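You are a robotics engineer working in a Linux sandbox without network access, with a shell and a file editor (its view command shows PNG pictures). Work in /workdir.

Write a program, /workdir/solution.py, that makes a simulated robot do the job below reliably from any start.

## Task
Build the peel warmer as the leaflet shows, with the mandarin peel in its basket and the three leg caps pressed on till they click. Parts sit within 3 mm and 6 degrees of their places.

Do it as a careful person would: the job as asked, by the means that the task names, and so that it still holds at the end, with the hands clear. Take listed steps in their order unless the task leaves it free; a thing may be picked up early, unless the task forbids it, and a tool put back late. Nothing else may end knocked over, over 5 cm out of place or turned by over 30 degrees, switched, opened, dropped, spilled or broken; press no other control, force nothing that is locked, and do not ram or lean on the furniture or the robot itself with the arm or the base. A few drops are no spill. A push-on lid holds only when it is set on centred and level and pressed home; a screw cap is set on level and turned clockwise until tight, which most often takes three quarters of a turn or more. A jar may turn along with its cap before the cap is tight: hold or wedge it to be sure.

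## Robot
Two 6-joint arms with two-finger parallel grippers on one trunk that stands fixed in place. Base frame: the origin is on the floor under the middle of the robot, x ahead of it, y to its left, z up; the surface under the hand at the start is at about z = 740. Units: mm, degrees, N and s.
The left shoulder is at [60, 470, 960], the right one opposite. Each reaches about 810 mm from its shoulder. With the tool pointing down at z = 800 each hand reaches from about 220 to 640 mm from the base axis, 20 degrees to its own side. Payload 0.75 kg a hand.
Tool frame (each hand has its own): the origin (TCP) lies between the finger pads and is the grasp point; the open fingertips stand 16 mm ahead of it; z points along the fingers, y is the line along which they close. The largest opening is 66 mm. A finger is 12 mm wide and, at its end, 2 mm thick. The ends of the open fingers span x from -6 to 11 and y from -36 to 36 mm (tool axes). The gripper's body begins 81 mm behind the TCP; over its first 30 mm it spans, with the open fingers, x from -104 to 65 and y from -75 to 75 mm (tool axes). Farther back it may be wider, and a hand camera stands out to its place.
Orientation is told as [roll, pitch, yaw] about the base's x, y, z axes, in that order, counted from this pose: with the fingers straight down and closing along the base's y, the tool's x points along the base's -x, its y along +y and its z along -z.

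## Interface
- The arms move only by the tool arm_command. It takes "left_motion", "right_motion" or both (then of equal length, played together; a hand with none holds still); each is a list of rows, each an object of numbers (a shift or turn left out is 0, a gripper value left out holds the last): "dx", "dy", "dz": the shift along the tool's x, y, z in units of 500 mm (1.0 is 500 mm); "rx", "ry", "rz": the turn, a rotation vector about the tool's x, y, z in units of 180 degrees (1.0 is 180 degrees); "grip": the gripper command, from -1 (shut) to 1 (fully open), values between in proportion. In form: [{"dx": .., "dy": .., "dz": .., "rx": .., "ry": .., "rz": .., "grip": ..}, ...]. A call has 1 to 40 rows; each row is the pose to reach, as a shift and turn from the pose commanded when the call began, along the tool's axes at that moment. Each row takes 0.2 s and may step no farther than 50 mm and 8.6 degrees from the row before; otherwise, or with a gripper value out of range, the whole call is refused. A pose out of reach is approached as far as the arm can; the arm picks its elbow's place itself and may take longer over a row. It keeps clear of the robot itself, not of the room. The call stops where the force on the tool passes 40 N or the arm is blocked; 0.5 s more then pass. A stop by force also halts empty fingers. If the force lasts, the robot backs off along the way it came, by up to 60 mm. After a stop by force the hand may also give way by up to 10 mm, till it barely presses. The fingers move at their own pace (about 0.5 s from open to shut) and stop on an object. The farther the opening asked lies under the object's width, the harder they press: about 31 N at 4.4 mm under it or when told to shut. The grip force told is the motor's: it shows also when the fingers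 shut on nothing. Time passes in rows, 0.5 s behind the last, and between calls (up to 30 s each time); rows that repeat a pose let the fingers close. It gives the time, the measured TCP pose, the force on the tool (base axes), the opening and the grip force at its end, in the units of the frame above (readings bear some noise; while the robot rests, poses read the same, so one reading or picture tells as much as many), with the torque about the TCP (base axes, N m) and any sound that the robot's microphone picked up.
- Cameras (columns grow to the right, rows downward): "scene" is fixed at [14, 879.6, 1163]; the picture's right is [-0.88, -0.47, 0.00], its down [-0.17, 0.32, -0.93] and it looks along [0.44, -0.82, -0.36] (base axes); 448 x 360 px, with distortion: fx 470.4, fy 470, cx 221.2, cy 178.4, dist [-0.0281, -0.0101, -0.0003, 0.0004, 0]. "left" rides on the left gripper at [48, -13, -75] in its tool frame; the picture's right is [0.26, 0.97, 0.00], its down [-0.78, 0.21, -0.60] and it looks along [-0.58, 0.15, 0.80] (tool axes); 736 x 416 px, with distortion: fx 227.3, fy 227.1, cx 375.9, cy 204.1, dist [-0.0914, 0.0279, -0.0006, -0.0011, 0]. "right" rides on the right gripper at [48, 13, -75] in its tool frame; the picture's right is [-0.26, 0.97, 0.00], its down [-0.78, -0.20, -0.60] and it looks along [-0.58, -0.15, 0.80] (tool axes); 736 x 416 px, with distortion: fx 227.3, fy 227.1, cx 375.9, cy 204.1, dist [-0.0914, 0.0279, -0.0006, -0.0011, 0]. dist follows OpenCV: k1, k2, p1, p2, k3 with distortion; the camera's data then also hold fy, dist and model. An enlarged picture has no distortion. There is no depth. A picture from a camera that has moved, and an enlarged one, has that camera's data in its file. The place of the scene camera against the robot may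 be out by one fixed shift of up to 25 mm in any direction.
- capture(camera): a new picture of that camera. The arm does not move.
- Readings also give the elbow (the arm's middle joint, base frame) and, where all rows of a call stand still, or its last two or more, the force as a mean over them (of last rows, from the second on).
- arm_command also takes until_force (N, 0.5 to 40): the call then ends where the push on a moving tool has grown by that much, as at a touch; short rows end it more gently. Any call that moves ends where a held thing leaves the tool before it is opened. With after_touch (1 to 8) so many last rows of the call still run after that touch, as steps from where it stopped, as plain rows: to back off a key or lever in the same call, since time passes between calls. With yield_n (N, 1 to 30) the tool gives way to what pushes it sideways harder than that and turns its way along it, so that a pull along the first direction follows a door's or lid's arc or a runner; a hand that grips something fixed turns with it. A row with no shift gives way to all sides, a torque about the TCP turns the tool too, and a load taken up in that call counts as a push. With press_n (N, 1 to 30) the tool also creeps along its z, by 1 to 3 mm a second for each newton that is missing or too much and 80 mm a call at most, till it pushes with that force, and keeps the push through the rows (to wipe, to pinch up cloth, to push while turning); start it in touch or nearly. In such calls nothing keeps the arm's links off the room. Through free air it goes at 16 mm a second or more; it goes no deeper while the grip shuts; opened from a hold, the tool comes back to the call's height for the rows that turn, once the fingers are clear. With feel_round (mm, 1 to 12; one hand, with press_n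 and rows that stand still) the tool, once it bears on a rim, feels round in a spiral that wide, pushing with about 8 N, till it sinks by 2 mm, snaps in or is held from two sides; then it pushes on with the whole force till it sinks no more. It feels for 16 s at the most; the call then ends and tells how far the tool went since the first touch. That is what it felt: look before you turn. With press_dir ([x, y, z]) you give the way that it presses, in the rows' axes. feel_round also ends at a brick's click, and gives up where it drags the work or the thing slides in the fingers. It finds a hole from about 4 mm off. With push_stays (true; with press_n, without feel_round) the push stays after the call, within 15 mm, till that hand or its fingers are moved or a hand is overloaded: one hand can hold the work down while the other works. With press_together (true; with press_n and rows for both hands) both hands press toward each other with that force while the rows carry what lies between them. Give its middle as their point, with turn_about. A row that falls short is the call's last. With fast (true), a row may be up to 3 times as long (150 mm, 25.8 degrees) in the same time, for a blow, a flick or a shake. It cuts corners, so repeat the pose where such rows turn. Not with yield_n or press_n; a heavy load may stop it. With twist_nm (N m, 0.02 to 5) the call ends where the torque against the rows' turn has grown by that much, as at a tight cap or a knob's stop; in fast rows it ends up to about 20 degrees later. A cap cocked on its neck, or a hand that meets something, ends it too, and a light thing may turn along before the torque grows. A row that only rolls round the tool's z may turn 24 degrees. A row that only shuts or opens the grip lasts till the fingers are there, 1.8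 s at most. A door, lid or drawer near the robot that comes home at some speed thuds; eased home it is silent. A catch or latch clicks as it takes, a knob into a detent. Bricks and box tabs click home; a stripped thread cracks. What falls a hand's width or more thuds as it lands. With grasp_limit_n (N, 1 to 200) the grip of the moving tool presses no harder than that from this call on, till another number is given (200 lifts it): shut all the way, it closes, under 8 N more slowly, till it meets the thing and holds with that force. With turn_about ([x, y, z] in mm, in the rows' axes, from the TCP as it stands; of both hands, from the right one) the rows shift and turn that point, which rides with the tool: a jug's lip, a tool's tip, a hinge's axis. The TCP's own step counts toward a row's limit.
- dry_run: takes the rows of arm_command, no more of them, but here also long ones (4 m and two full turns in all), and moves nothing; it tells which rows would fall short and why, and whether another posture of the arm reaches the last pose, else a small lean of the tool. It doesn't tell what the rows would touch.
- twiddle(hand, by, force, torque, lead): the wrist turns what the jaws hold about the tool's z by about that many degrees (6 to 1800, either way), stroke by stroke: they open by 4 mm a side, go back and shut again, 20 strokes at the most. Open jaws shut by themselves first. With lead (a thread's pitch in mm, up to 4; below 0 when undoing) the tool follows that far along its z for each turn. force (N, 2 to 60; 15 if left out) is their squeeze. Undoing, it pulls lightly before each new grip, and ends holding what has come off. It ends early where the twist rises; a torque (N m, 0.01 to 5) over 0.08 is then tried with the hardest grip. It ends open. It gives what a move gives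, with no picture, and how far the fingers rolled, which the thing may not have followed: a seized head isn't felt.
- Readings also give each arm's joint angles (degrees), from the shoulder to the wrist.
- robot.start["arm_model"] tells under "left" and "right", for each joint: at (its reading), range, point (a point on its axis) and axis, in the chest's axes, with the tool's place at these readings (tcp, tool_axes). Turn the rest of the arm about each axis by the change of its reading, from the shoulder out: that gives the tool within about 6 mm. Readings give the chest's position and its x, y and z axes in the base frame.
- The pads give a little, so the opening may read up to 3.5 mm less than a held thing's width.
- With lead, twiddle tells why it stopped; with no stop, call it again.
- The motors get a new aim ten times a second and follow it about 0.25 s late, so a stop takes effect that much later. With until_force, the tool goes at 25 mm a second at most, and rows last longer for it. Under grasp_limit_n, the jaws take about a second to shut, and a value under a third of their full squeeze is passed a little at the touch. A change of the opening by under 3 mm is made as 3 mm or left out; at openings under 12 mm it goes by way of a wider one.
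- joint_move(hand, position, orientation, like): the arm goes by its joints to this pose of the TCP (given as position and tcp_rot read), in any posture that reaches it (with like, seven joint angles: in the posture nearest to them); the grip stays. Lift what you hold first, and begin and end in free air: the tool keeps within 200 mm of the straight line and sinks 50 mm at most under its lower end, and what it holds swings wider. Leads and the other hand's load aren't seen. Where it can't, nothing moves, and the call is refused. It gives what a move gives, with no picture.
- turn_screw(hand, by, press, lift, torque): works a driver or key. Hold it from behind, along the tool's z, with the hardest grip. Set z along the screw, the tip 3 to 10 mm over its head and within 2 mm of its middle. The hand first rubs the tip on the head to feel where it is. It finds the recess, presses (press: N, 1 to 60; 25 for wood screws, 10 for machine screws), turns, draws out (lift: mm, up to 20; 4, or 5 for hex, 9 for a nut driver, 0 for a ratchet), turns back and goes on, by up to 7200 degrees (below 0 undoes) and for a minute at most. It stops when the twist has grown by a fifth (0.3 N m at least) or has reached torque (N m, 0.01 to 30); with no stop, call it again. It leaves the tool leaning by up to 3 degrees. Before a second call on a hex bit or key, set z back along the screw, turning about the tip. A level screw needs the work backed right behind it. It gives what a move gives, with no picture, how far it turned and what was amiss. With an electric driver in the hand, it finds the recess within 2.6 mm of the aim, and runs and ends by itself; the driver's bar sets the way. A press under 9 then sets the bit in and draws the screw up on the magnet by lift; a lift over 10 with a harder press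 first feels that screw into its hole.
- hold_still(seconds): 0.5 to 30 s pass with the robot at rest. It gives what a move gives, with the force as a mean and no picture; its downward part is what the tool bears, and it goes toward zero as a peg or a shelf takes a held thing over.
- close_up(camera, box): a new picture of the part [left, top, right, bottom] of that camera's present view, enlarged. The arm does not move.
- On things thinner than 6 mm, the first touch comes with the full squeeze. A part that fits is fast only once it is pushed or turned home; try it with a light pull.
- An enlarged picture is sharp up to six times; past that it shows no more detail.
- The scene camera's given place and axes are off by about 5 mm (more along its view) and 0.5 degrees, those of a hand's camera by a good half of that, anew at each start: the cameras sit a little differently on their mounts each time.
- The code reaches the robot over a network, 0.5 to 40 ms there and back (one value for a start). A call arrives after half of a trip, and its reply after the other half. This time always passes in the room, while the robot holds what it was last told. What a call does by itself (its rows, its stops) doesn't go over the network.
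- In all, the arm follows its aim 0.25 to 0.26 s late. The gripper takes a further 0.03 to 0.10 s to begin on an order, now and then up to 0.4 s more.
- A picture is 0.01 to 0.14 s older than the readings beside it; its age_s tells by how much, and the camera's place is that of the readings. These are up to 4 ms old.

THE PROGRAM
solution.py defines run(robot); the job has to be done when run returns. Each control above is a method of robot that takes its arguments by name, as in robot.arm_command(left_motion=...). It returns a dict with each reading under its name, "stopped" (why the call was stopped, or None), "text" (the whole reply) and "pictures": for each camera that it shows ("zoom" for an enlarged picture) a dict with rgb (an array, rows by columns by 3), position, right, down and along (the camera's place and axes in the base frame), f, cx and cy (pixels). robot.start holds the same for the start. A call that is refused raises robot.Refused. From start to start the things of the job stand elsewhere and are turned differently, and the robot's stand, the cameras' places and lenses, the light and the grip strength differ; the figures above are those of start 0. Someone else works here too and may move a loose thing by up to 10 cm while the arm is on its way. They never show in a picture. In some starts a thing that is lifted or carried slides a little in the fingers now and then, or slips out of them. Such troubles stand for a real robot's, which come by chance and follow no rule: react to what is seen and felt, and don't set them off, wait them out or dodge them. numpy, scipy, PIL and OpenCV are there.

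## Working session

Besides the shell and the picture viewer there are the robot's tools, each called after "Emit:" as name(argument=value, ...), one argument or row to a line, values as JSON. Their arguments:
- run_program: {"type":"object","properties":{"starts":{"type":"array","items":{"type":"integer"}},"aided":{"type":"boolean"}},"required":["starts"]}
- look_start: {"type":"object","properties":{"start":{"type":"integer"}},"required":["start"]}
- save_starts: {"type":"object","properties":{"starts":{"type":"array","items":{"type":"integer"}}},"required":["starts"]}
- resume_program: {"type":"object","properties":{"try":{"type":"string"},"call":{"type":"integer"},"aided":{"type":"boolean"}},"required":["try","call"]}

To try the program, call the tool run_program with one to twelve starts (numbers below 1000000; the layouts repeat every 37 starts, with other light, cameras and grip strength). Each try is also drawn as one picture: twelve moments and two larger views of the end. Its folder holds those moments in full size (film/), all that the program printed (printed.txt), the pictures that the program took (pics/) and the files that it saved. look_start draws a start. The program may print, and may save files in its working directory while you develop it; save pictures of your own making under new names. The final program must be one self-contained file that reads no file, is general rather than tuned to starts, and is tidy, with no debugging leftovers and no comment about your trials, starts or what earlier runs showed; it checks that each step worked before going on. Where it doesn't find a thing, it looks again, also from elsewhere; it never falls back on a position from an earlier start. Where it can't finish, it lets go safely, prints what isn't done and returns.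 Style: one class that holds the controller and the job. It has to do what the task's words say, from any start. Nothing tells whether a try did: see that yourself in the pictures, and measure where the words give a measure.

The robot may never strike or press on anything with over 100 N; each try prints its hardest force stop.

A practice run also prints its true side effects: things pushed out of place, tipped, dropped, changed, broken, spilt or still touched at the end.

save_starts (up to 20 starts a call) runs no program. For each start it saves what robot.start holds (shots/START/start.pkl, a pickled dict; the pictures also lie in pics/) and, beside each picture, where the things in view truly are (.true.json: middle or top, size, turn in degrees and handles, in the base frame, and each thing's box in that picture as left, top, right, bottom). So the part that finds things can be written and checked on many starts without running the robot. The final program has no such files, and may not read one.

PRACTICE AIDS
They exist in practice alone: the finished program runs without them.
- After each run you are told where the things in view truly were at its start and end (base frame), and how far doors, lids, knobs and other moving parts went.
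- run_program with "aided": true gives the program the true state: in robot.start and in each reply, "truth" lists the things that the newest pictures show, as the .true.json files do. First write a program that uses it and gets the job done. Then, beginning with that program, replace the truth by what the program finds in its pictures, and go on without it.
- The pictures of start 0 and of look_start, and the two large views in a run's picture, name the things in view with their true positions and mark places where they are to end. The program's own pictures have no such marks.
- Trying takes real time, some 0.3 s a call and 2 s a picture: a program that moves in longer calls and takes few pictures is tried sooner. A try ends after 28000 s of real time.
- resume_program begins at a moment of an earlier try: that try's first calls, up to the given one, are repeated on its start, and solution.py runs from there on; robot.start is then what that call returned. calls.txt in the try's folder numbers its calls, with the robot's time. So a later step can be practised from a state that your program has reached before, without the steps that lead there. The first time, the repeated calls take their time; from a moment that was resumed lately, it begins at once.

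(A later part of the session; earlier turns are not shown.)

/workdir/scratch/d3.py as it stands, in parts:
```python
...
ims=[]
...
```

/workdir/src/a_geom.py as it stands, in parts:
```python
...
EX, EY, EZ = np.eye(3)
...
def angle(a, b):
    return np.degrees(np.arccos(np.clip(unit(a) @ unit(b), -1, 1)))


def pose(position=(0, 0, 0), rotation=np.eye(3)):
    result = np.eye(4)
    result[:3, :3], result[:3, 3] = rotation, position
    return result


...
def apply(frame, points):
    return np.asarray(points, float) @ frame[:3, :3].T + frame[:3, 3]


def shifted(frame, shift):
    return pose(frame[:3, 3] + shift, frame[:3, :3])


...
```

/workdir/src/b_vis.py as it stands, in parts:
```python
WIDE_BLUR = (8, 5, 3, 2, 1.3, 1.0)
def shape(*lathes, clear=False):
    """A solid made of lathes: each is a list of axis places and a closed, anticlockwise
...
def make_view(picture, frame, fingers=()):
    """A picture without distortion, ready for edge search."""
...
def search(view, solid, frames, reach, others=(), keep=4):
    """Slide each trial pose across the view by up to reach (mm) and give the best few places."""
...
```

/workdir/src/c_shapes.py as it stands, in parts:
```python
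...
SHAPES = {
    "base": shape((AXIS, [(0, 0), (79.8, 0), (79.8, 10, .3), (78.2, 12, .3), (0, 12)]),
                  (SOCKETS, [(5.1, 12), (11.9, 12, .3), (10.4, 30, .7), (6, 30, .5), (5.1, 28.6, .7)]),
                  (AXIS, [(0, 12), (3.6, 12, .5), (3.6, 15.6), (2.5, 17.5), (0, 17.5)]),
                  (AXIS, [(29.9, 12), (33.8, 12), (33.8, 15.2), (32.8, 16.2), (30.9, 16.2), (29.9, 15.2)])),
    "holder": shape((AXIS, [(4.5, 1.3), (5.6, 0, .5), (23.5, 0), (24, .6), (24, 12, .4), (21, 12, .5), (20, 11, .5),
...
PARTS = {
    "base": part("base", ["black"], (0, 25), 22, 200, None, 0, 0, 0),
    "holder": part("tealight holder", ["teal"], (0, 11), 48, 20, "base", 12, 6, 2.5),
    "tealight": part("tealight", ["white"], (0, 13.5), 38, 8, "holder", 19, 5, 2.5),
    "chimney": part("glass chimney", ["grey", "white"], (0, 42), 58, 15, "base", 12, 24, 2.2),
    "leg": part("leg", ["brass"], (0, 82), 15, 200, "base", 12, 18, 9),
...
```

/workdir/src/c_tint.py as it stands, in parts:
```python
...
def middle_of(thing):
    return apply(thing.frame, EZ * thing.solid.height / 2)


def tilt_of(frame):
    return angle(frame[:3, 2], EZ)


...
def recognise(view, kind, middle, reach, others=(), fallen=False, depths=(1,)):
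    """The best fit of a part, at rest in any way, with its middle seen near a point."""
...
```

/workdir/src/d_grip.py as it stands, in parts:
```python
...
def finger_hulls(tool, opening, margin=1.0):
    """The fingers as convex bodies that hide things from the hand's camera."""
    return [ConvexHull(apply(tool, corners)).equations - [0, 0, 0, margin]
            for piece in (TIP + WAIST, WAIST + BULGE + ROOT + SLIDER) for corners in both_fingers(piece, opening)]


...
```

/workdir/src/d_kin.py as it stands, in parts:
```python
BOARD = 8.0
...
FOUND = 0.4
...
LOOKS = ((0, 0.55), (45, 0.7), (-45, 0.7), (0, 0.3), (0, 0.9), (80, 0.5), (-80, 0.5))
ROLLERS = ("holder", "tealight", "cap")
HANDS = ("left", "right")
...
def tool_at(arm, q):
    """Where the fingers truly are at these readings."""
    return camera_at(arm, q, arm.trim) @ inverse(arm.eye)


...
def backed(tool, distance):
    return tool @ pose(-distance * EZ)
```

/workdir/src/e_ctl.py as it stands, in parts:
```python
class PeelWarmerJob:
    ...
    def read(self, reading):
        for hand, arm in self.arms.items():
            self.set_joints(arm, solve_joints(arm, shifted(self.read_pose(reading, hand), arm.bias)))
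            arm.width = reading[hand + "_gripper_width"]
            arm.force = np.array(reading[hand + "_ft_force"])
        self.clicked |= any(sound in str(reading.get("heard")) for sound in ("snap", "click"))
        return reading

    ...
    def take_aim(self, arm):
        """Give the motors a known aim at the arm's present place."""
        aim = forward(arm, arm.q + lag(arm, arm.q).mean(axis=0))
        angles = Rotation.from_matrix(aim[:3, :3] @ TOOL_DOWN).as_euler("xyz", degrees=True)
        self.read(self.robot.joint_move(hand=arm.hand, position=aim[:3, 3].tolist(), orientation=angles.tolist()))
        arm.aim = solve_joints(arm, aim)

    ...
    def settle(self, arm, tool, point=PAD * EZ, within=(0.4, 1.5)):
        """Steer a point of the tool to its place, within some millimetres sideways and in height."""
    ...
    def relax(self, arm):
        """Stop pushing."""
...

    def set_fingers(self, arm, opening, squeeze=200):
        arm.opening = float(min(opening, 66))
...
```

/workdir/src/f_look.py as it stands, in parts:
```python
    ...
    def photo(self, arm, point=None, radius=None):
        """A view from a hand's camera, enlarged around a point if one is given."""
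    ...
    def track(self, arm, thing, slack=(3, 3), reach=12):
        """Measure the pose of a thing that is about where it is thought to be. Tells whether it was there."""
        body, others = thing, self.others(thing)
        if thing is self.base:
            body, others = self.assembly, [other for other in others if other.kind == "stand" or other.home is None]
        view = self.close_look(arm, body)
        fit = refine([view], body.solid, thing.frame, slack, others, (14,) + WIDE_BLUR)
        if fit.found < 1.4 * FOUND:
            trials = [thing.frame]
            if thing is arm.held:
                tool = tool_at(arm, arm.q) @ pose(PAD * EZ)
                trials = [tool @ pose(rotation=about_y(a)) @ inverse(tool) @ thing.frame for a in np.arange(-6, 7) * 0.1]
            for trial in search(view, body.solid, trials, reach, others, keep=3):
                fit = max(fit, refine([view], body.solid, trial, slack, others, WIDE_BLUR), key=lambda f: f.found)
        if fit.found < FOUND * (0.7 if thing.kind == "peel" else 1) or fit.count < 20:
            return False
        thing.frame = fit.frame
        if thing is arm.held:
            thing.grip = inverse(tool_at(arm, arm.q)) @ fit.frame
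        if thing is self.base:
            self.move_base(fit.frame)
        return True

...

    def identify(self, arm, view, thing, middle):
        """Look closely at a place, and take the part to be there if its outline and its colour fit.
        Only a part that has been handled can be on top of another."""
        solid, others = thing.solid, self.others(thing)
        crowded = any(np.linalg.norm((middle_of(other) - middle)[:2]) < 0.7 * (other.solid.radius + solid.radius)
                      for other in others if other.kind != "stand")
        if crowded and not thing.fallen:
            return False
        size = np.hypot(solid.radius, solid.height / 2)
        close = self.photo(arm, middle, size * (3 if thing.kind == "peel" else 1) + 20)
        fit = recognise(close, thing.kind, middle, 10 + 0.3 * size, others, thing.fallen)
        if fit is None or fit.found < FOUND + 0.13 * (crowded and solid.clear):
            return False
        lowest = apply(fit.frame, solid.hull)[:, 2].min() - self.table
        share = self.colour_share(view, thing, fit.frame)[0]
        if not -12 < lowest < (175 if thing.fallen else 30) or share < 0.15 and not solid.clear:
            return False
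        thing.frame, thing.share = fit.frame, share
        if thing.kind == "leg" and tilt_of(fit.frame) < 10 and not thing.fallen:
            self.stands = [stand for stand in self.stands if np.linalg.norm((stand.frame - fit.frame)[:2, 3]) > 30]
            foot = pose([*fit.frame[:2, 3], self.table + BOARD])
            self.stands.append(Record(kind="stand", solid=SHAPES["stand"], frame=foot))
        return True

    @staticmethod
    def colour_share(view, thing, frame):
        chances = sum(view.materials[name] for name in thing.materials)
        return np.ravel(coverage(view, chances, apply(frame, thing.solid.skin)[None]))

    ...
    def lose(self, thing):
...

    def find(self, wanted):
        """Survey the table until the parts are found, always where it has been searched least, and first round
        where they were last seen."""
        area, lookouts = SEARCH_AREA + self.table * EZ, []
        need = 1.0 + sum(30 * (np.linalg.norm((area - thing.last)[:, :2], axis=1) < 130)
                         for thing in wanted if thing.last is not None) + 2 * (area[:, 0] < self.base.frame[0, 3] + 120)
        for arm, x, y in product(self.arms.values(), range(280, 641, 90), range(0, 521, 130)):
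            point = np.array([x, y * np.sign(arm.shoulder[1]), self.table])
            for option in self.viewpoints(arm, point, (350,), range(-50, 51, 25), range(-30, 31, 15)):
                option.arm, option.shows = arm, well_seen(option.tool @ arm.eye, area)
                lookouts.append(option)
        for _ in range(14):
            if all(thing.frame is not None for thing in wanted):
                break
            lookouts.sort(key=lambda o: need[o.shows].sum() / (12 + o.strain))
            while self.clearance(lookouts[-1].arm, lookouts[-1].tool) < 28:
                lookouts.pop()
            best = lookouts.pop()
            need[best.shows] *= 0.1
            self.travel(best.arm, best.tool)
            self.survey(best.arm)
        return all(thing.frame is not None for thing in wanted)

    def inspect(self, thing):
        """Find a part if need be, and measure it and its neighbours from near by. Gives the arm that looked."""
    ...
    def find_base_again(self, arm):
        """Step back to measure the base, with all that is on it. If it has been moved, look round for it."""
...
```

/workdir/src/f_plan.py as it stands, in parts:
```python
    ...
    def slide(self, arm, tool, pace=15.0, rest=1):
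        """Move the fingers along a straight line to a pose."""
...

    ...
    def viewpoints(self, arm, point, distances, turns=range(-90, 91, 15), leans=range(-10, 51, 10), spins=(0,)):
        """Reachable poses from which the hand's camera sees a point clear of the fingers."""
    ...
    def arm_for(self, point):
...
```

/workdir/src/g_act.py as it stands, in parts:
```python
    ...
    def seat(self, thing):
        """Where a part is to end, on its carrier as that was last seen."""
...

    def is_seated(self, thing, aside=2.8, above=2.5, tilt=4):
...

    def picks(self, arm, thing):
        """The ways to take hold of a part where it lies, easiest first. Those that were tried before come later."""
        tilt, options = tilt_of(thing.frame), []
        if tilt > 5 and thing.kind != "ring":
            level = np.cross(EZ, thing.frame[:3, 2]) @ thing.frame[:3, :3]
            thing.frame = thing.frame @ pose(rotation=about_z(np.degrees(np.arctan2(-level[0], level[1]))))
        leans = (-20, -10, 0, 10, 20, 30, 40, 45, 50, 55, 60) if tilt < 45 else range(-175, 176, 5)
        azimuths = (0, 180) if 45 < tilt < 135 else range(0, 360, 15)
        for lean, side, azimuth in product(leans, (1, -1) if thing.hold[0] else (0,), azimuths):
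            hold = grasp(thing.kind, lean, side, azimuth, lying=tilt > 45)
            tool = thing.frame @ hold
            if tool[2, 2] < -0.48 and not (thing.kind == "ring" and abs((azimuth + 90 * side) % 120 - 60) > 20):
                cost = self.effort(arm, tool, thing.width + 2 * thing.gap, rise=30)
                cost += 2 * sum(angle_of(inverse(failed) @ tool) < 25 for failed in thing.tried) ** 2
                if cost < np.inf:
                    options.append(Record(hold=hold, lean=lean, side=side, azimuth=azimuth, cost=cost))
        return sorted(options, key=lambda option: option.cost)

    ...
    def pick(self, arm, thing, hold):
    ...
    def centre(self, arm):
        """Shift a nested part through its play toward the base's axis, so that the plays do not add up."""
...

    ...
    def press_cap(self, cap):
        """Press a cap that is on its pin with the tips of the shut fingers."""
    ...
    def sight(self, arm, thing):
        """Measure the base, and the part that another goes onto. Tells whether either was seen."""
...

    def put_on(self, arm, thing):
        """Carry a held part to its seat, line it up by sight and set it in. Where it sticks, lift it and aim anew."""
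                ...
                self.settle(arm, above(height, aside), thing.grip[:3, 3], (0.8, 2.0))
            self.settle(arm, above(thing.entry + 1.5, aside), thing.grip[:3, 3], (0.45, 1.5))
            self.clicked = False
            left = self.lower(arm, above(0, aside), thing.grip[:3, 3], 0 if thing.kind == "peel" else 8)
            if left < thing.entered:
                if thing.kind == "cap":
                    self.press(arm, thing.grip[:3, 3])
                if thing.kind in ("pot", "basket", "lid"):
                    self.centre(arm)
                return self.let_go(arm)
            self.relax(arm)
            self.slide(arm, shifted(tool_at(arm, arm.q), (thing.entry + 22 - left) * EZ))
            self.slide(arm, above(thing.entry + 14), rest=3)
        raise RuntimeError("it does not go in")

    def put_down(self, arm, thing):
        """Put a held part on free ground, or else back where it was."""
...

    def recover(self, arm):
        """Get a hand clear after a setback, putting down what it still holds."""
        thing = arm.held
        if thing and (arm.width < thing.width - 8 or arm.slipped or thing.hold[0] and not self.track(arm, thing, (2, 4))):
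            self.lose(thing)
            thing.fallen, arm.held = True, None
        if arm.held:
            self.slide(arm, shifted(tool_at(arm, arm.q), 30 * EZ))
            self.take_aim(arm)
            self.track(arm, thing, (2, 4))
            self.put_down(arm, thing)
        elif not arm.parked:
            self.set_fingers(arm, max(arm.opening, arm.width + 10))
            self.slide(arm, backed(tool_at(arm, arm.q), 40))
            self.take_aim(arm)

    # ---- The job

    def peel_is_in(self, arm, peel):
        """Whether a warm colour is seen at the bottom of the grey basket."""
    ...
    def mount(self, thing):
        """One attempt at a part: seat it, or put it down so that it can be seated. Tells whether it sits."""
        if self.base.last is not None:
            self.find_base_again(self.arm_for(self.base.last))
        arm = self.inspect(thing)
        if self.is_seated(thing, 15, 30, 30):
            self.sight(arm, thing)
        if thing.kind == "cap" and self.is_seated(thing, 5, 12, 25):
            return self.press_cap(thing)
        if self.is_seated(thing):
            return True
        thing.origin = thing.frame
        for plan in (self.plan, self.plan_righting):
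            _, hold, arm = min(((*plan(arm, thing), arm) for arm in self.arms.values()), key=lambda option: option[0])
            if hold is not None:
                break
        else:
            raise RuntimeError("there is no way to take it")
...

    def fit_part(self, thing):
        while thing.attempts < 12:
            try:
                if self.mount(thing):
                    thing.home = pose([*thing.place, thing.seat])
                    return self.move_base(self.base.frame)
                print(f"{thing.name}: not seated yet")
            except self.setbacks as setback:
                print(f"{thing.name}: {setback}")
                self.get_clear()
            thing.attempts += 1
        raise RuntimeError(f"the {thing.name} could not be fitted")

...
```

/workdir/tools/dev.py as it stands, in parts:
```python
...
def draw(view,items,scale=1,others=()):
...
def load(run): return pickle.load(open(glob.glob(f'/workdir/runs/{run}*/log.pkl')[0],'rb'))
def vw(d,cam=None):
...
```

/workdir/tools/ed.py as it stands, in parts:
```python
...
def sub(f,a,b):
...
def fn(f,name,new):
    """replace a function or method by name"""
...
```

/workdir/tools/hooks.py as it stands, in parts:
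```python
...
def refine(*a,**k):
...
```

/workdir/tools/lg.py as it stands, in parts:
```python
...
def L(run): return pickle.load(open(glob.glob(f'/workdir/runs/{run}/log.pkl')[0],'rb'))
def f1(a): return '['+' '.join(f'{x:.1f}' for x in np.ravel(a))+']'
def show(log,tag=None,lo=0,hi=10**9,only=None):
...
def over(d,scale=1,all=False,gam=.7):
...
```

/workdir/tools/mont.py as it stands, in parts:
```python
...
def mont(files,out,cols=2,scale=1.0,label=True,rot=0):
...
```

View /workdir/scratch/o.png

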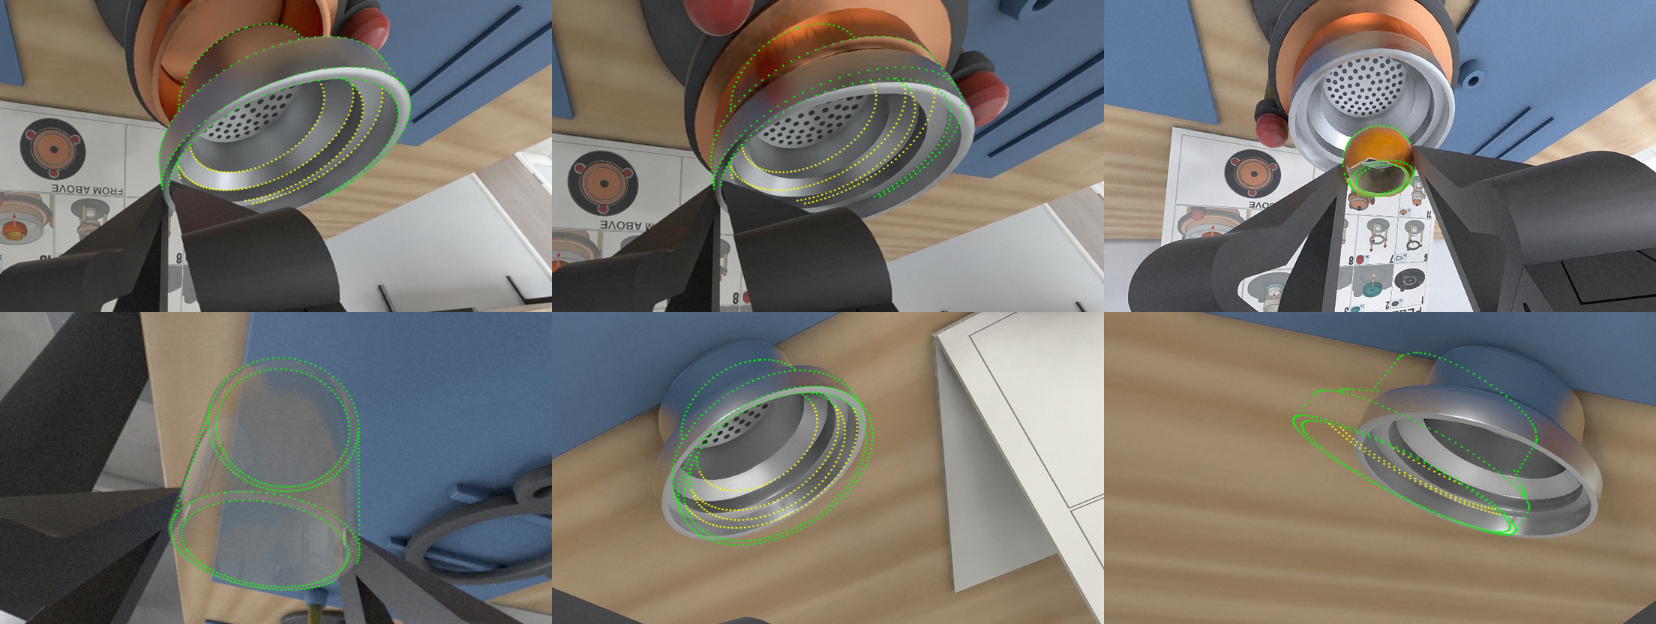

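```bash
cd /workdir; cat > scratch/s1.py <<'E'
exec(open('/workdir/tools/lg.py').read())
log=L('032_start21'); ims=[]
near=[i for i,d in enumerate(log) if 'rec' in d and d['rec'][0]=='basket' and np.linalg.norm(d['rec'][1][:2]-[647,-290])<60]
for i in near[:7]:
    d=log[i]; v=vw(d); v.fingers=finger_hulls(d['tool'],d['op']); m=d['rec'][1]
    print(i,'cand',f1(m),'eye',f1(v.frame[:3,3]),'ang %.0f'%angle(v.frame[:3,3]-m,EZ),end=' ')
    for reach,depths in ((25,(1,)),(45,(1,)),(45,(.94,1,1.06))):
        t=time.time(); f=recognise(v,'basket',m,reach,depths=depths); print('| %.2f'%f.found,f1(middle_of(Record(frame=f.frame,solid=SHAPES['basket']))),'%.0f %.1fs'%(tilt_of(f.frame),time.time()-t),end=' ')
    print(); ims.append(draw(v,[(SHAPES['basket'],f.frame)]))
mont([cv2.resize(im,(368,208)) for im in ims],'/workdir/scratch/o.png',4)
E
python3 scratch/s1.py
```

```text
101 cand [692.0 -272.0 769.0] eye [416.5 -338.4 1056.3] ang 45 | 0.22 [673.5 -285.2 750.9] 2 0.3s | 0.45 [658.1 -293.6 759.7] 10 0.3s | 0.78 [648.7 -294.1 769.6] 11 0.6s 
820 cand [680.0 -336.0 769.0] eye [466.4 -214.0 967.3] ang 51 | 0.20 [666.6 -320.7 753.9] 16 0.2s | 0.26 [657.9 -303.7 761.3] 12 0.2s | 0.30 [670.3 -308.9 738.9] 15 0.5s 
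821 cand [620.0 -256.0 769.0] eye [466.4 -214.0 967.4] ang 39 | 0.19 [637.5 -272.0 783.7] 21 0.2s | 0.77 [648.9 -295.4 769.8] 11 0.3s | 0.77 [649.2 -295.5 769.6] 11 0.5s 
911 cand [692.0 -272.0 769.0] eye [413.0 -336.4 1060.2] ang 45 | 0.23 [673.7 -285.3 751.5] 2 0.2s | 0.44 [658.7 -293.2 759.3] 10 0.3s | 0.78 [649.2 -293.6 769.5] 11 0.6s 
997 cand [688.0 -272.0 769.0] eye [412.9 -336.4 1058.6] ang 44 | 0.25 [668.0 -284.1 747.7] 10 0.2s | 0.46 [657.2 -293.4 760.4] 10 0.3s | 0.79 [648.4 -293.9 769.5] 11 0.6s 
1083 cand [692.0 -272.0 769.0] eye [413.1 -337.2 1061.1] ang 44 | 0.23 [674.6 -284.8 750.0] 2 0.2s | 0.45 [658.4 -293.0 759.5] 10 0.3s | 0.78 [648.9 -293.7 769.4] 11 0.6s 
1169 cand [692.0 -272.0 769.0] eye [413.9 -338.1 1059.1] ang 45 | 0.23 [673.3 -285.2 751.1] 2 0.2s | 0.46 [657.9 -293.2 759.8] 10 0.3s | 0.78 [648.6 -293.8 769.5] 11 0.6s 
```

View /workdir/scratch/o.png

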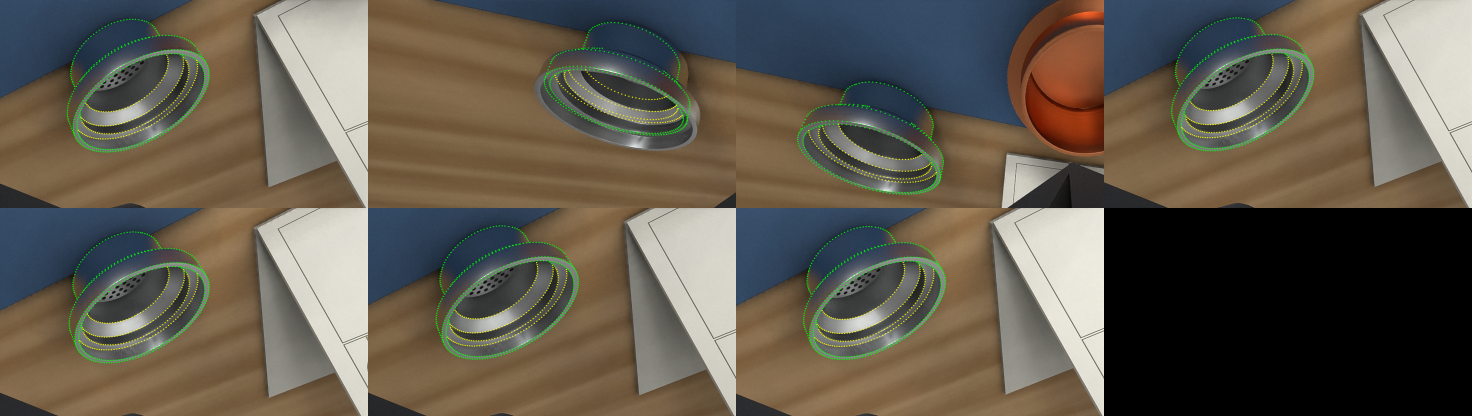

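```bash
cd /workdir; cat > scratch/s1.py <<'E'
exec(open('/workdir/tools/lg.py').read())
data=[]
for run in sorted(glob.glob('runs/028_*')+glob.glob('runs/032_*')):
    log=L(run[5:]); ds=[d for d in log if d.get('track',[0])[0]=='chimney']
    print(run[5:],' '.join(('h' if d['track'][6] else '')+'%.0f'%(100*d['track'][4]) for d in ds),'noise %.3f'%vw(ds[0]).noise,'lum %.0f'%vw(ds[0]).rgb.mean())
    data+=[(run[5:],d) for d in ds]
pickle.dump(data,open('scratch/chim.pkl','wb'))
ds=[d for r,d in data if r=='032_start21' and not d['track'][1]]
mont([vw(d).rgb for d in ds[:1]]+[over(d,gam=1) for d in ds[:1]]+[over(d,gam=1) for d in ds[2:4]],'/workdir/scratch/o.png',2)
E
python3 scratch/s1.py
```

```text
028_start0 68 66 h40 h51 h54 h36 64 noise 0.025 lum 130
028_start10 60 59 h46 h43 h41 h21 61 noise 0.043 lum 83
028_start11 52 49 h33 h41 h32 h28 55 noise 0.046 lum 93
028_start12 71 71 h58 h58 h63 h62 73 noise 0.025 lum 187
028_start13 60 58 h38 h44 h34 h41 61 noise 0.031 lum 81
028_start14 63 60 h60 h36 h37 h35 64 noise 0.025 lum 104
028_start15 63 62 h48 h53 h31 h34 66 noise 0.038 lum 70
028_start23 55 56 h36 h24 h31 h38 60 noise 0.038 lum 88
028_start4 55 51 h36 h27 h28 h32 58 noise 0.046 lum 71
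028_start6 65 60 h38 h40 h52 h52 66 noise 0.039 lum 90
028_start7 45 45 h38 h32 h30 h24 61 noise 0.046 lum 83
028_start8 66 65 h59 h36 h58 h58 72 noise 0.025 lum 81
032_start16 58 56 h36 h36 h49 h49 65 noise 0.025 lum 89
032_start18 64 59 h50 h51 h33 h30 68 noise 0.025 lum 89
032_start19 57 57 h30 h38 h25 h42 66 noise 0.025 lum 112
032_start20 63 58 h60 h30 h32 h23 59 noise 0.040 lum 110
032_start21 46 42 h21 h17 41 38 42 41 h42 h21 h19 44 38 47 43 h38 h28 h23 h42 51 noise 0.052 lum 70
032_start24 64 63 h60 h52 h57 h57 64 noise 0.027 lum 67
032_start25 68 66 h59 h38 h56 h56 69 noise 0.025 lum 115
032_start26 67 66 h69 h67 h69 h69 78 noise 0.025 lum 104
032_start27 64 62 h60 h53 h43 h58 67 noise 0.025 lum 71
032_start28 67 61 h41 h30 h38 h39 69 noise 0.029 lum 112
032_start7 45 45 h37 h34 h24 h24 57 noise 0.046 lum 83
032_start8 67 64 h57 h40 h57 h58 70 noise 0.025 lum 81
```

View /workdir/scratch/o.png

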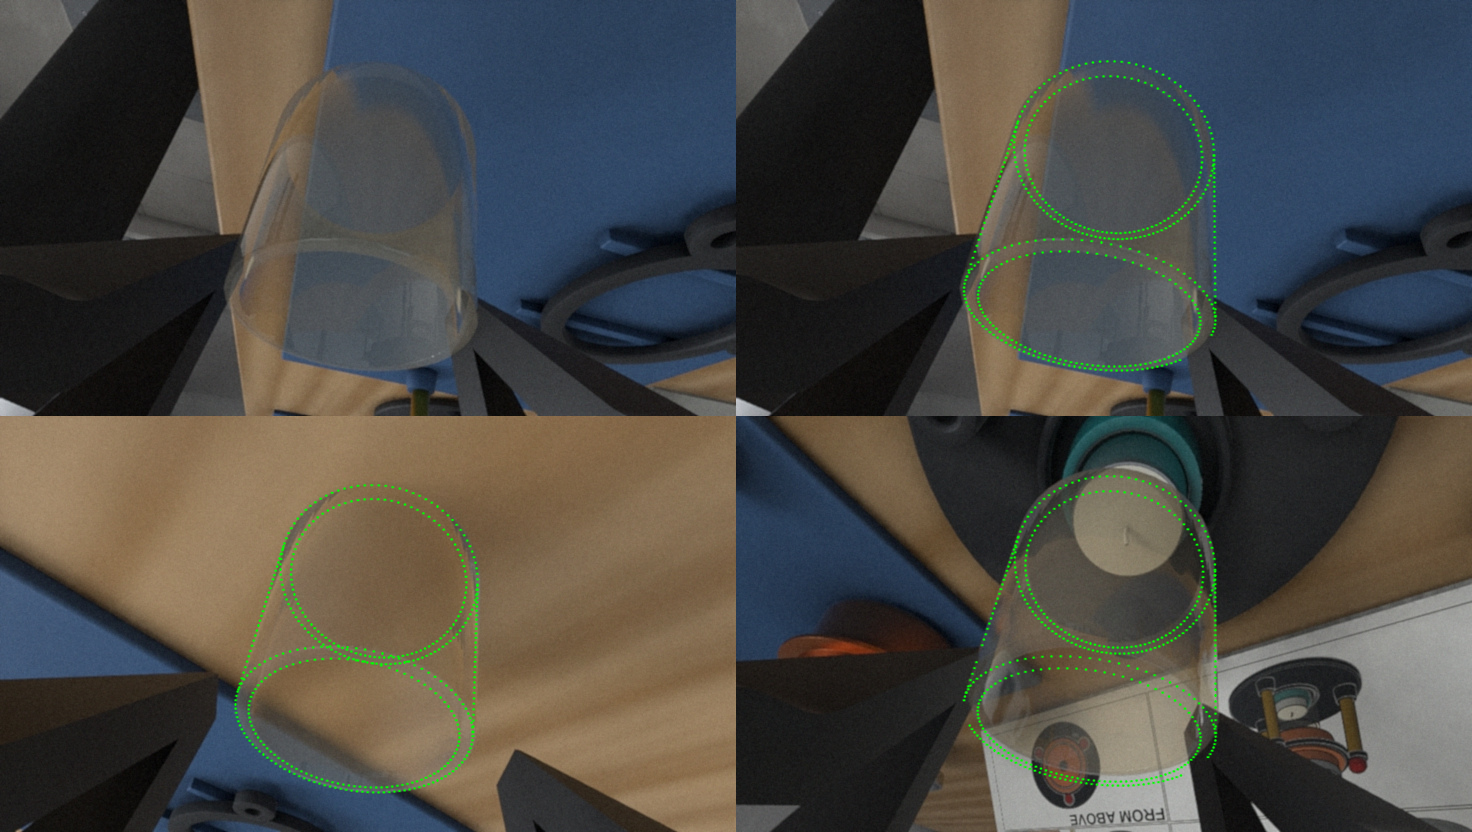

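```bash
cd /workdir; cat > scratch/s1.py <<'E'
exec(open('/workdir/tools/lg.py').read())
data=pickle.load(open('scratch/chim.pkl','rb'))
data=[(r,d) for r,d in data if r[4:] in('start21','start7','start11','start4','start10','start12','start20','start23')and r!='028_start7']
def variant(d,k,floor):
    p=dict(list(d['pictures'].values())[0]); rgb=cv2.imdecode(p['rgb'],1)[...,::-1]
    if k>1:
        rgb=cv2.resize(rgb,None,fx=1/k,fy=1/k,interpolation=cv2.INTER_AREA); s=rgb.shape[1]/736
        p.update(f=p['f']*s,cx=(p['cx']+.5)*s-.5,cy=(p['cy']+.5)*s-.5)
    p['rgb']=rgb; v=make_view(p,d['cam'],finger_hulls(d['tool'],d['op']))
    g=np.median(np.linalg.norm(v.tone[::4,2::4]-v.tone[::4,:-2:4],axis=2)); v.noise=max(floor,2*g); return v
S=SHAPES['chimney']; rng=np.random.default_rng(0)
for k,floor in ((1,.025),(1.5,.025),(2,.025),(2,.015)):
    T=[];F=[];dv=[];N=[]
    for r,d in data:
        v=variant(d,k,floor); fr=d['track'][2]; sl=(2,4) if d['track'][6] else (3,1.5)
        f=refine([v],S,fr,sl,(),(14,)+WIDE_BLUR if k==1 else WIDE_BLUR); T.append(f.found); dv.append(np.linalg.norm((f.frame-fr)[:3,3])); N.append(v.noise)
        w=refine([v],S,shifted(fr,v.frame[:3,0]*rng.choice([-1,1])*25),sl,(),WIDE_BLUR); F.append(w.found)
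    T=np.array(T)
    print(k,floor,'true',np.percentile(T,[0,5,10,25,50]),'false',np.percentile(F,[50,90,100]),'dev',np.percentile(dv,[50,90,100]),'noise',np.percentile(N,[10,50,90]).round(3)*100)
    print('   21:',(100*T[[r=='032_start21' for r,d in data]]).astype(int))
E
python3 scratch/s1.py
```

```text
1 0.025 true [0.28 0.38 0.4  0.42 0.45] false [0.07 0.1  0.18] dev [0.02 0.2  3.3 ] noise [3.5 5.  6.3]
   21: [45 41 38 34 40 37 41 39 41 38 27 42 36 46 41 43 41 41 42 39]
1.5 0.025 true [0.3  0.4  0.41 0.43 0.47] false [0.07 0.09 0.16] dev [0.15 0.44 2.55] noise [3.2 4.2 5.6]
   21: [51 47 42 39 44 42 47 42 45 29 30 46 39 53 45 46 41 42 42 43]
2 0.025 true [0.32 0.39 0.4  0.42 0.46] false [0.07 0.1  0.15] dev [0.21 0.47 2.07] noise [3.2 4.2 5.8]
   21: [52 46 43 39 44 43 51 41 42 33 32 47 41 54 46 44 40 41 41 44]
2 0.015 true [0.32 0.39 0.4  0.42 0.46] false [0.07 0.11 0.13] dev [0.21 0.47 2.07] noise [3.2 4.2 5.8]
   21: [52 46 43 39 44 43 51 41 42 33 32 47 41 54 46 44 40 41 41 44]
```

```bash
cd /workdir; cat > scratch/s1.py <<'E'
exec(open('/workdir/tools/lg.py').read())
from collections import defaultdict
R=defaultdict(list); order=list(PARTS)
for run in sorted(glob.glob('runs/028_*'))[:9]:
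    log=L(run[5:])
    ver=[d for d in log if d['stack']==['track'] and d['track'][0]==d['tag'].rstrip('012') or d['stack']==['peel_is_in'] and 'cam' in d]
    for d in ver:
        k=d['tag'].rstrip('012'); nxt=dict(holder='tealight',tealight='chimney',pot='basket',peel='lid',ring='pot').get(k)
        if k!='peel': R[k+' true'].append(d['track'][4])
        if not nxt: continue
        v=vw(d); v.fingers=finger_hulls(d['tool'],d['op']); base=d['things'][0][1]
        others=[Record(solid=SHAPES[kk],frame=T) for kk,T in d['things'] if T is not None and kk!=nxt]
        m=apply(base,[0,0,PARTS[nxt].seat+SHAPES[nxt].height/2])
        f=recognise(v,nxt,m,10+.8*SHAPES[nxt].radius,others,True,(.94,1,1.06))
        off=middle_of(Record(frame=f.frame,solid=SHAPES[nxt]))-m
        R[nxt+' false'].append(f.found); R[nxt+' off'].append(np.linalg.norm(off))
for k,v in R.items(): print(k,np.round(v,2)[:12])
E
python3 scratch/s1.py
```

```text
holder true [0.8  0.75 0.75 0.83 0.79 0.81 0.79 0.78 0.73]
tealight false [0.7  0.65 0.78 0.76 0.78 0.79 0.71 0.7  0.64]
tealight off [ 6.11  7.31  7.29  6.05  8.45 10.55  6.47 12.62  8.72]
tealight true [0.75 0.74 0.69 0.83 0.69 0.8  0.84 0.59 0.8 ]
chimney false [0.44 0.31 0.25 0.39 0.33 0.32 0.3  0.36 0.35]
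chimney off [27.53 29.53 30.34 11.3  14.46 34.98 12.15 13.54 40.04]
chimney true [0.64 0.61 0.55 0.73 0.61 0.64 0.66 0.6  0.58]
leg true [0.66 0.68 0.69 0.68 0.62 0.68 0.67 0.56 0.57 0.77 0.73 0.69]
ring true [0.62 0.61 0.57 0.65 0.65 0.64 0.64 0.61 0.57]
pot false [0.57 0.43 0.45 0.46 0.27 0.5  0.56 0.27 0.27]
pot off [14.13 12.15 16.56 12.23 15.57 18.61 18.42 13.25 16.84]
pot true [0.78 0.78 0.79 0.7  0.75 0.85 0.85 0.73 0.75]
basket false [0.41 0.33 0.33 0.36 0.31 0.4  0.4  0.33 0.31]
basket off [12.15 14.28 14.89 13.7  17.75 11.35 11.83 13.38 13.76]
basket true [0.81 0.81 0.78 0.73 0.78 0.8  0.8  0.82 0.82]
lid false [0.8  0.88 0.79 0.66 0.62 0.73 0.63 0.71 0.74]
lid off [10.16 19.03  9.7  13.98 15.22 13.97 14.79 13.92 17.09]
lid true [0.62 0.6  0.65 0.59 0.58 0.64 0.64 0.65 0.57]
```

```bash
cd /workdir; cat > scratch/e1.py <<'E'
exec(open('/workdir/tools/ed.py').read())
sub('d_kin','ROLLERS =','FAINT = ("chimney", "peel")\nROLLERS =')
sub('f_look','FOUND * (0.7 if thing.kind == "peel" else 1) or','FOUND * (0.7 if thing.kind in FAINT else 1) or')
fn('f_look','identify','''    def identify(self, arm, view, thing, middle):
        """Look closely at a place, and take the part to be there if its outline and its colour fit.
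        Only a part that has been handled can be on top of another."""
        solid, others = thing.solid, self.others(thing)
        crowded = any(np.linalg.norm((middle_of(other) - middle)[:2]) < 0.7 * (other.solid.radius + solid.radius)
                      for other in others if other.kind != "stand")
        if crowded and not thing.fallen and thing.frame is None:
            return False
        size = np.hypot(solid.radius, solid.height / 2)
        reach, least = 10 + 0.3 * size, FOUND * (0.85 if thing.kind in FAINT else 1)
        if thing.frame is None:
            reach, least = max(reach, 10 + 0.8 * solid.radius), FOUND + 0.13 * (crowded and solid.clear)
        close = self.photo(arm, middle, size * (3 if thing.kind == "peel" else 1) + max(20, 0.6 * reach))
        fit = recognise(close, thing.kind, middle, reach, others, thing.fallen, (0.94, 1, 1.06) if reach > 30 else (1,))
        if fit is None or fit.found < least:
            return False
        lowest = apply(fit.frame, solid.hull)[:, 2].min() - self.table
        share = self.colour_share(view, thing, fit.frame)[0]
        if not -12 < lowest < (175 if thing.fallen else 30) or share < 0.15 and not solid.clear:
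            return False
        thing.frame, thing.share = fit.frame, share
        if thing.kind == "leg" and tilt_of(fit.frame) < 10 and not thing.fallen:
            self.stands = [stand for stand in self.stands if np.linalg.norm((stand.frame - fit.frame)[:2, 3]) > 30]
            foot = pose([*fit.frame[:2, 3], self.table + BOARD])
            self.stands.append(Record(kind="stand", solid=SHAPES["stand"], frame=foot))
        return True
''')
sub('f_look','''self.viewpoints(arm, point, (350,), range(-50, 51, 25), range(-30, 31, 15)):''','''self.viewpoints(arm, point, (350 - wanted[0].attempts % 4 * 30,), range(-50, 51, 25),
                                          range(-30, 31, 15)):''')
fn('g_act','centre','''    def centre(self, arm, thing):
        """Shift a nested part through its play toward the base's axis, so that the plays do not add up."""
        self.relax(arm)
        self.sight(arm, thing)
        if self.track(arm, thing, (2, 4)):
            aside = (self.base.frame - thing.frame)[:3, 3] * [1, 1, 0]
            self.settle(arm, shifted(tool_at(arm, arm.q), aside), thing.grip[:3, 3], (0.9, 2.0))
''')
sub('g_act','self.centre(arm)','self.centre(arm, thing)')
fn('g_act','recover','''    def recover(self, arm):
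        """Get a hand clear after a setback, putting down what it still holds."""
        thing = arm.held
        if thing and (arm.width < thing.width - 8 or arm.slipped or thing.hold[0] and not self.track(arm, thing, (2, 4))):
            thing.fallen, arm.held = True, None
            if not self.is_near_seat(thing):
                self.lose(thing)
        if arm.held:
            self.slide(arm, shifted(tool_at(arm, arm.q), 30 * EZ))
            self.take_aim(arm)
            self.track(arm, thing, (2, 4))
            self.put_down(arm, thing)
        elif not arm.parked:
            if tool_at(arm, arm.q)[2, 3] < self.table + 200:
                self.set_fingers(arm, max(arm.opening, arm.width + 10))
                self.slide(arm, backed(tool_at(arm, arm.q), 40))
            self.take_aim(arm)
''')
sub('g_act','''    def picks(self''','''    def is_near_seat(self, thing):
        return self.is_seated(thing, 15, 30, 40)

    def picks(self''')
fn('g_act','mount','''    def sits(self, arm, thing):
        """Check that a part is in its seat. A cap that is on its pin but has not clicked is pressed home."""
        if thing.kind == "peel":
            return self.peel_is_in(arm, thing)
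        if thing.kind == "cap" and self.clicked:
            return True
        self.sight(arm, thing)
        before, thing.frame = thing.frame, self.seat(thing)
        if self.track(arm, thing, (2, 2)):
            if thing.kind == "cap" and self.is_seated(thing, 5, 12, 25):
                return self.press_cap(thing)
            if self.is_seated(thing):
                return True
        thing.frame = before
        return False

    def mount(self, thing):
        """One attempt at a part: seat it, or put it down so that it can be seated. Tells whether it sits."""
        may_sit = thing.fallen and (thing.frame is None or self.is_near_seat(thing))
        if may_sit or self.base.last is not None:
            arm = self.arm_for(middle_of(self.base))
            self.find_base_again(arm)
            if may_sit and self.sits(arm, thing):
                return True
        self.inspect(thing)
        if thing.kind == "cap" and self.is_seated(thing, 5, 12, 25):
            return self.press_cap(thing)
        thing.origin = thing.frame
        for plan in (self.plan, self.plan_righting):
            _, hold, arm = min(((*plan(arm, thing), arm) for arm in self.arms.values()), key=lambda option: option[0])
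            if hold is not None:
                break
        else:
            raise RuntimeError("there is no way to take it")
        thing.tried.append(thing.frame @ hold)
        self.pick(arm, thing, hold)
        if plan == self.plan_righting:
            self.put_down(arm, thing)
            return False
        self.put_on(arm, thing)
        thing.fallen = True
        return self.sits(arm, thing)
''')
sub('g_act','''        self.inspect(thing)
        if thing.kind == "cap" and self.is_seated(thing, 5, 12, 25):
            return self.press_cap(thing)
''','''        arm = self.inspect(thing)
        if thing.kind == "cap" and self.is_seated(thing, 5, 12, 25):
            return self.press_cap(thing)
        if self.is_near_seat(thing) and self.sits(arm, thing):
            return True
''')
sub('g_act','''    def fit_part(self, thing):
''','''    def fit_part(self, thing):
        self.clicked = False
''')
E
python3 scratch/e1.py; cat > scratch/s1.py <<'E'
exec(open('/workdir/tools/lg.py').read())
from collections import defaultdict
R=defaultdict(list)
for run in sorted(glob.glob('runs/028_*'))[:9]:
    log=L(run[5:])
    ver=[d for d in log if d['stack']==['track'] and d['track'][0]==d['tag'].rstrip('012') or d['stack']==['peel_is_in'] and 'cam' in d]
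    for d in ver:
        k=d['tag'].rstrip('012'); nxt=dict(holder='tealight',tealight='chimney',pot='basket',peel='lid',ring='pot').get(k)
        if not nxt: continue
        v=vw(d); v.fingers=finger_hulls(d['tool'],d['op']); base=d['things'][0][1]
        others=[Record(solid=SHAPES[kk],frame=T) for kk,T in d['things'] if T is not None and kk!=nxt]
        T=base@pose([0,0,PARTS[nxt].seat]); S=SHAPES[nxt]
        fit=refine([v],S,T,(2,2),others,(14,)+WIDE_BLUR)
        if fit.found<.56:
            for t in search(v,S,[T],12,others,keep=3): fit=max(fit,refine([v],S,t,(2,2),others,WIDE_BLUR),key=lambda f:f.found)
        R[nxt].append('%.2f/%.0f'%(fit.found,np.linalg.norm((fit.frame-T)[:3,3])))
for k,v in R.items(): print(k,*v)
log=L('032_start16'); idx=[i for i,d in enumerate(log) if d['tag'].startswith('leg') and 'rec' in d]
for i in idx[:12]: show(log,None,i,i)
ims=[over(log[i]) for i in idx if log[i]['rec'][2] is None or log[i]['rec'][2][1]<.4][:2]
log=L('032_start8'); i0=[i for i,d in enumerate(log) if d['tag'].startswith('cap')][0]
idx=[i for i,d in enumerate(log) if i>=i0 and ('track' in d or 'rec' in d) and 'put_on' not in d['stack']][:10]
for i in idx: show(log,None,i,i)
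ims+=[over(log[i]) for i in idx[:4]]
mont([cv2.resize(im,(480,271)) for im in ims],'/workdir/scratch/o.png',3)
E
python3 scratch/s1.py
```

```text
tealight 0.70/6 0.65/7 0.63/8 0.75/6 0.63/12 0.65/10 0.70/6 0.61/9 0.65/12
chimney 0.18/6 0.17/1 0.13/1 0.27/2 0.19/3 0.17/4 0.21/1 0.17/1 0.15/9
pot 0.35/12 0.37/12 0.31/11 0.44/12 0.19/15 0.35/13 0.31/12 0.15/1 0.16/8
basket 0.36/11 0.36/12 0.36/12 0.34/12 0.28/10 0.37/10 0.39/11 0.37/11 0.36/12
lid 0.26/5 0.46/6 0.24/7 0.19/6 0.28/4 0.24/7 0.27/4 0.41/5 0.29/3
278 0 close inspect/find/survey rec leg [412.0 167.7 740.6] tilt0 f0.33
279 0 close inspect/find/survey rec leg [543.5 163.0 747.1] tilt0 f0.65
284 0 close inspect/find/survey rec leg [477.3 165.8 748.4] tilt0 f0.49
293 0 close inspect rec leg [479.0 166.6 746.6] tilt0 f0.63
348 0 close inspect/survey rec leg [503.5 184.1 751.6] tilt0 f0.16
349 0 close inspect/survey rec leg [415.5 162.2 735.7] tilt0 f0.49
350 0 close inspect rec leg [415.0 162.9 738.0] tilt0 f0.59
410 0 close inspect rec leg [547.0 163.6 740.2] tilt0 f0.65
520 0 close inspect rec cap [274.5 -461.4 741.1] tilt23 f0.61
524 0 close pick/grip_at/track cap True [273.0 -462.3 741.8] ax[-7.2 -20.4] f0.72 n175
526 0 close pick/grip_at/track cap True [272.9 -462.6 742.2] ax[-7.5 -20.1] f0.63 n180
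533 0 close pick/track cap False [276.3 -463.7 778.4] ax[-8.0 -20.0] f0.33 n126 grip[2.1 1.7 20.0] gax[-19.6 -0.0 -53.8]
536 0 close recover/track cap False [279.7 -464.4 809.4] ax[-8.4 -19.8] f0.37 n148 grip[2.1 1.7 20.0] gax[-19.6 -0.0 -53.8]
562 0 close inspect rec cap [468.6 -502.3 739.1] tilt0 f0.77
565 0 close pick/grip_at/track cap True [466.6 -504.1 738.9] ax[0.1 -0.2] f0.74 n164
567 0 close pick/grip_at/track cap True [466.3 -503.9 739.4] ax[0.1 0.1] f0.69 n178
577 0 close pick/track cap True [468.3 -502.5 775.2] ax[-0.7 -1.5] f0.62 n132 grip[2.8 -0.0 18.3] gax[-21.9 -0.4 -52.9]
622 0 close inspect rec cap [469.3 -46.0 861.7] tilt1 f0.78
```

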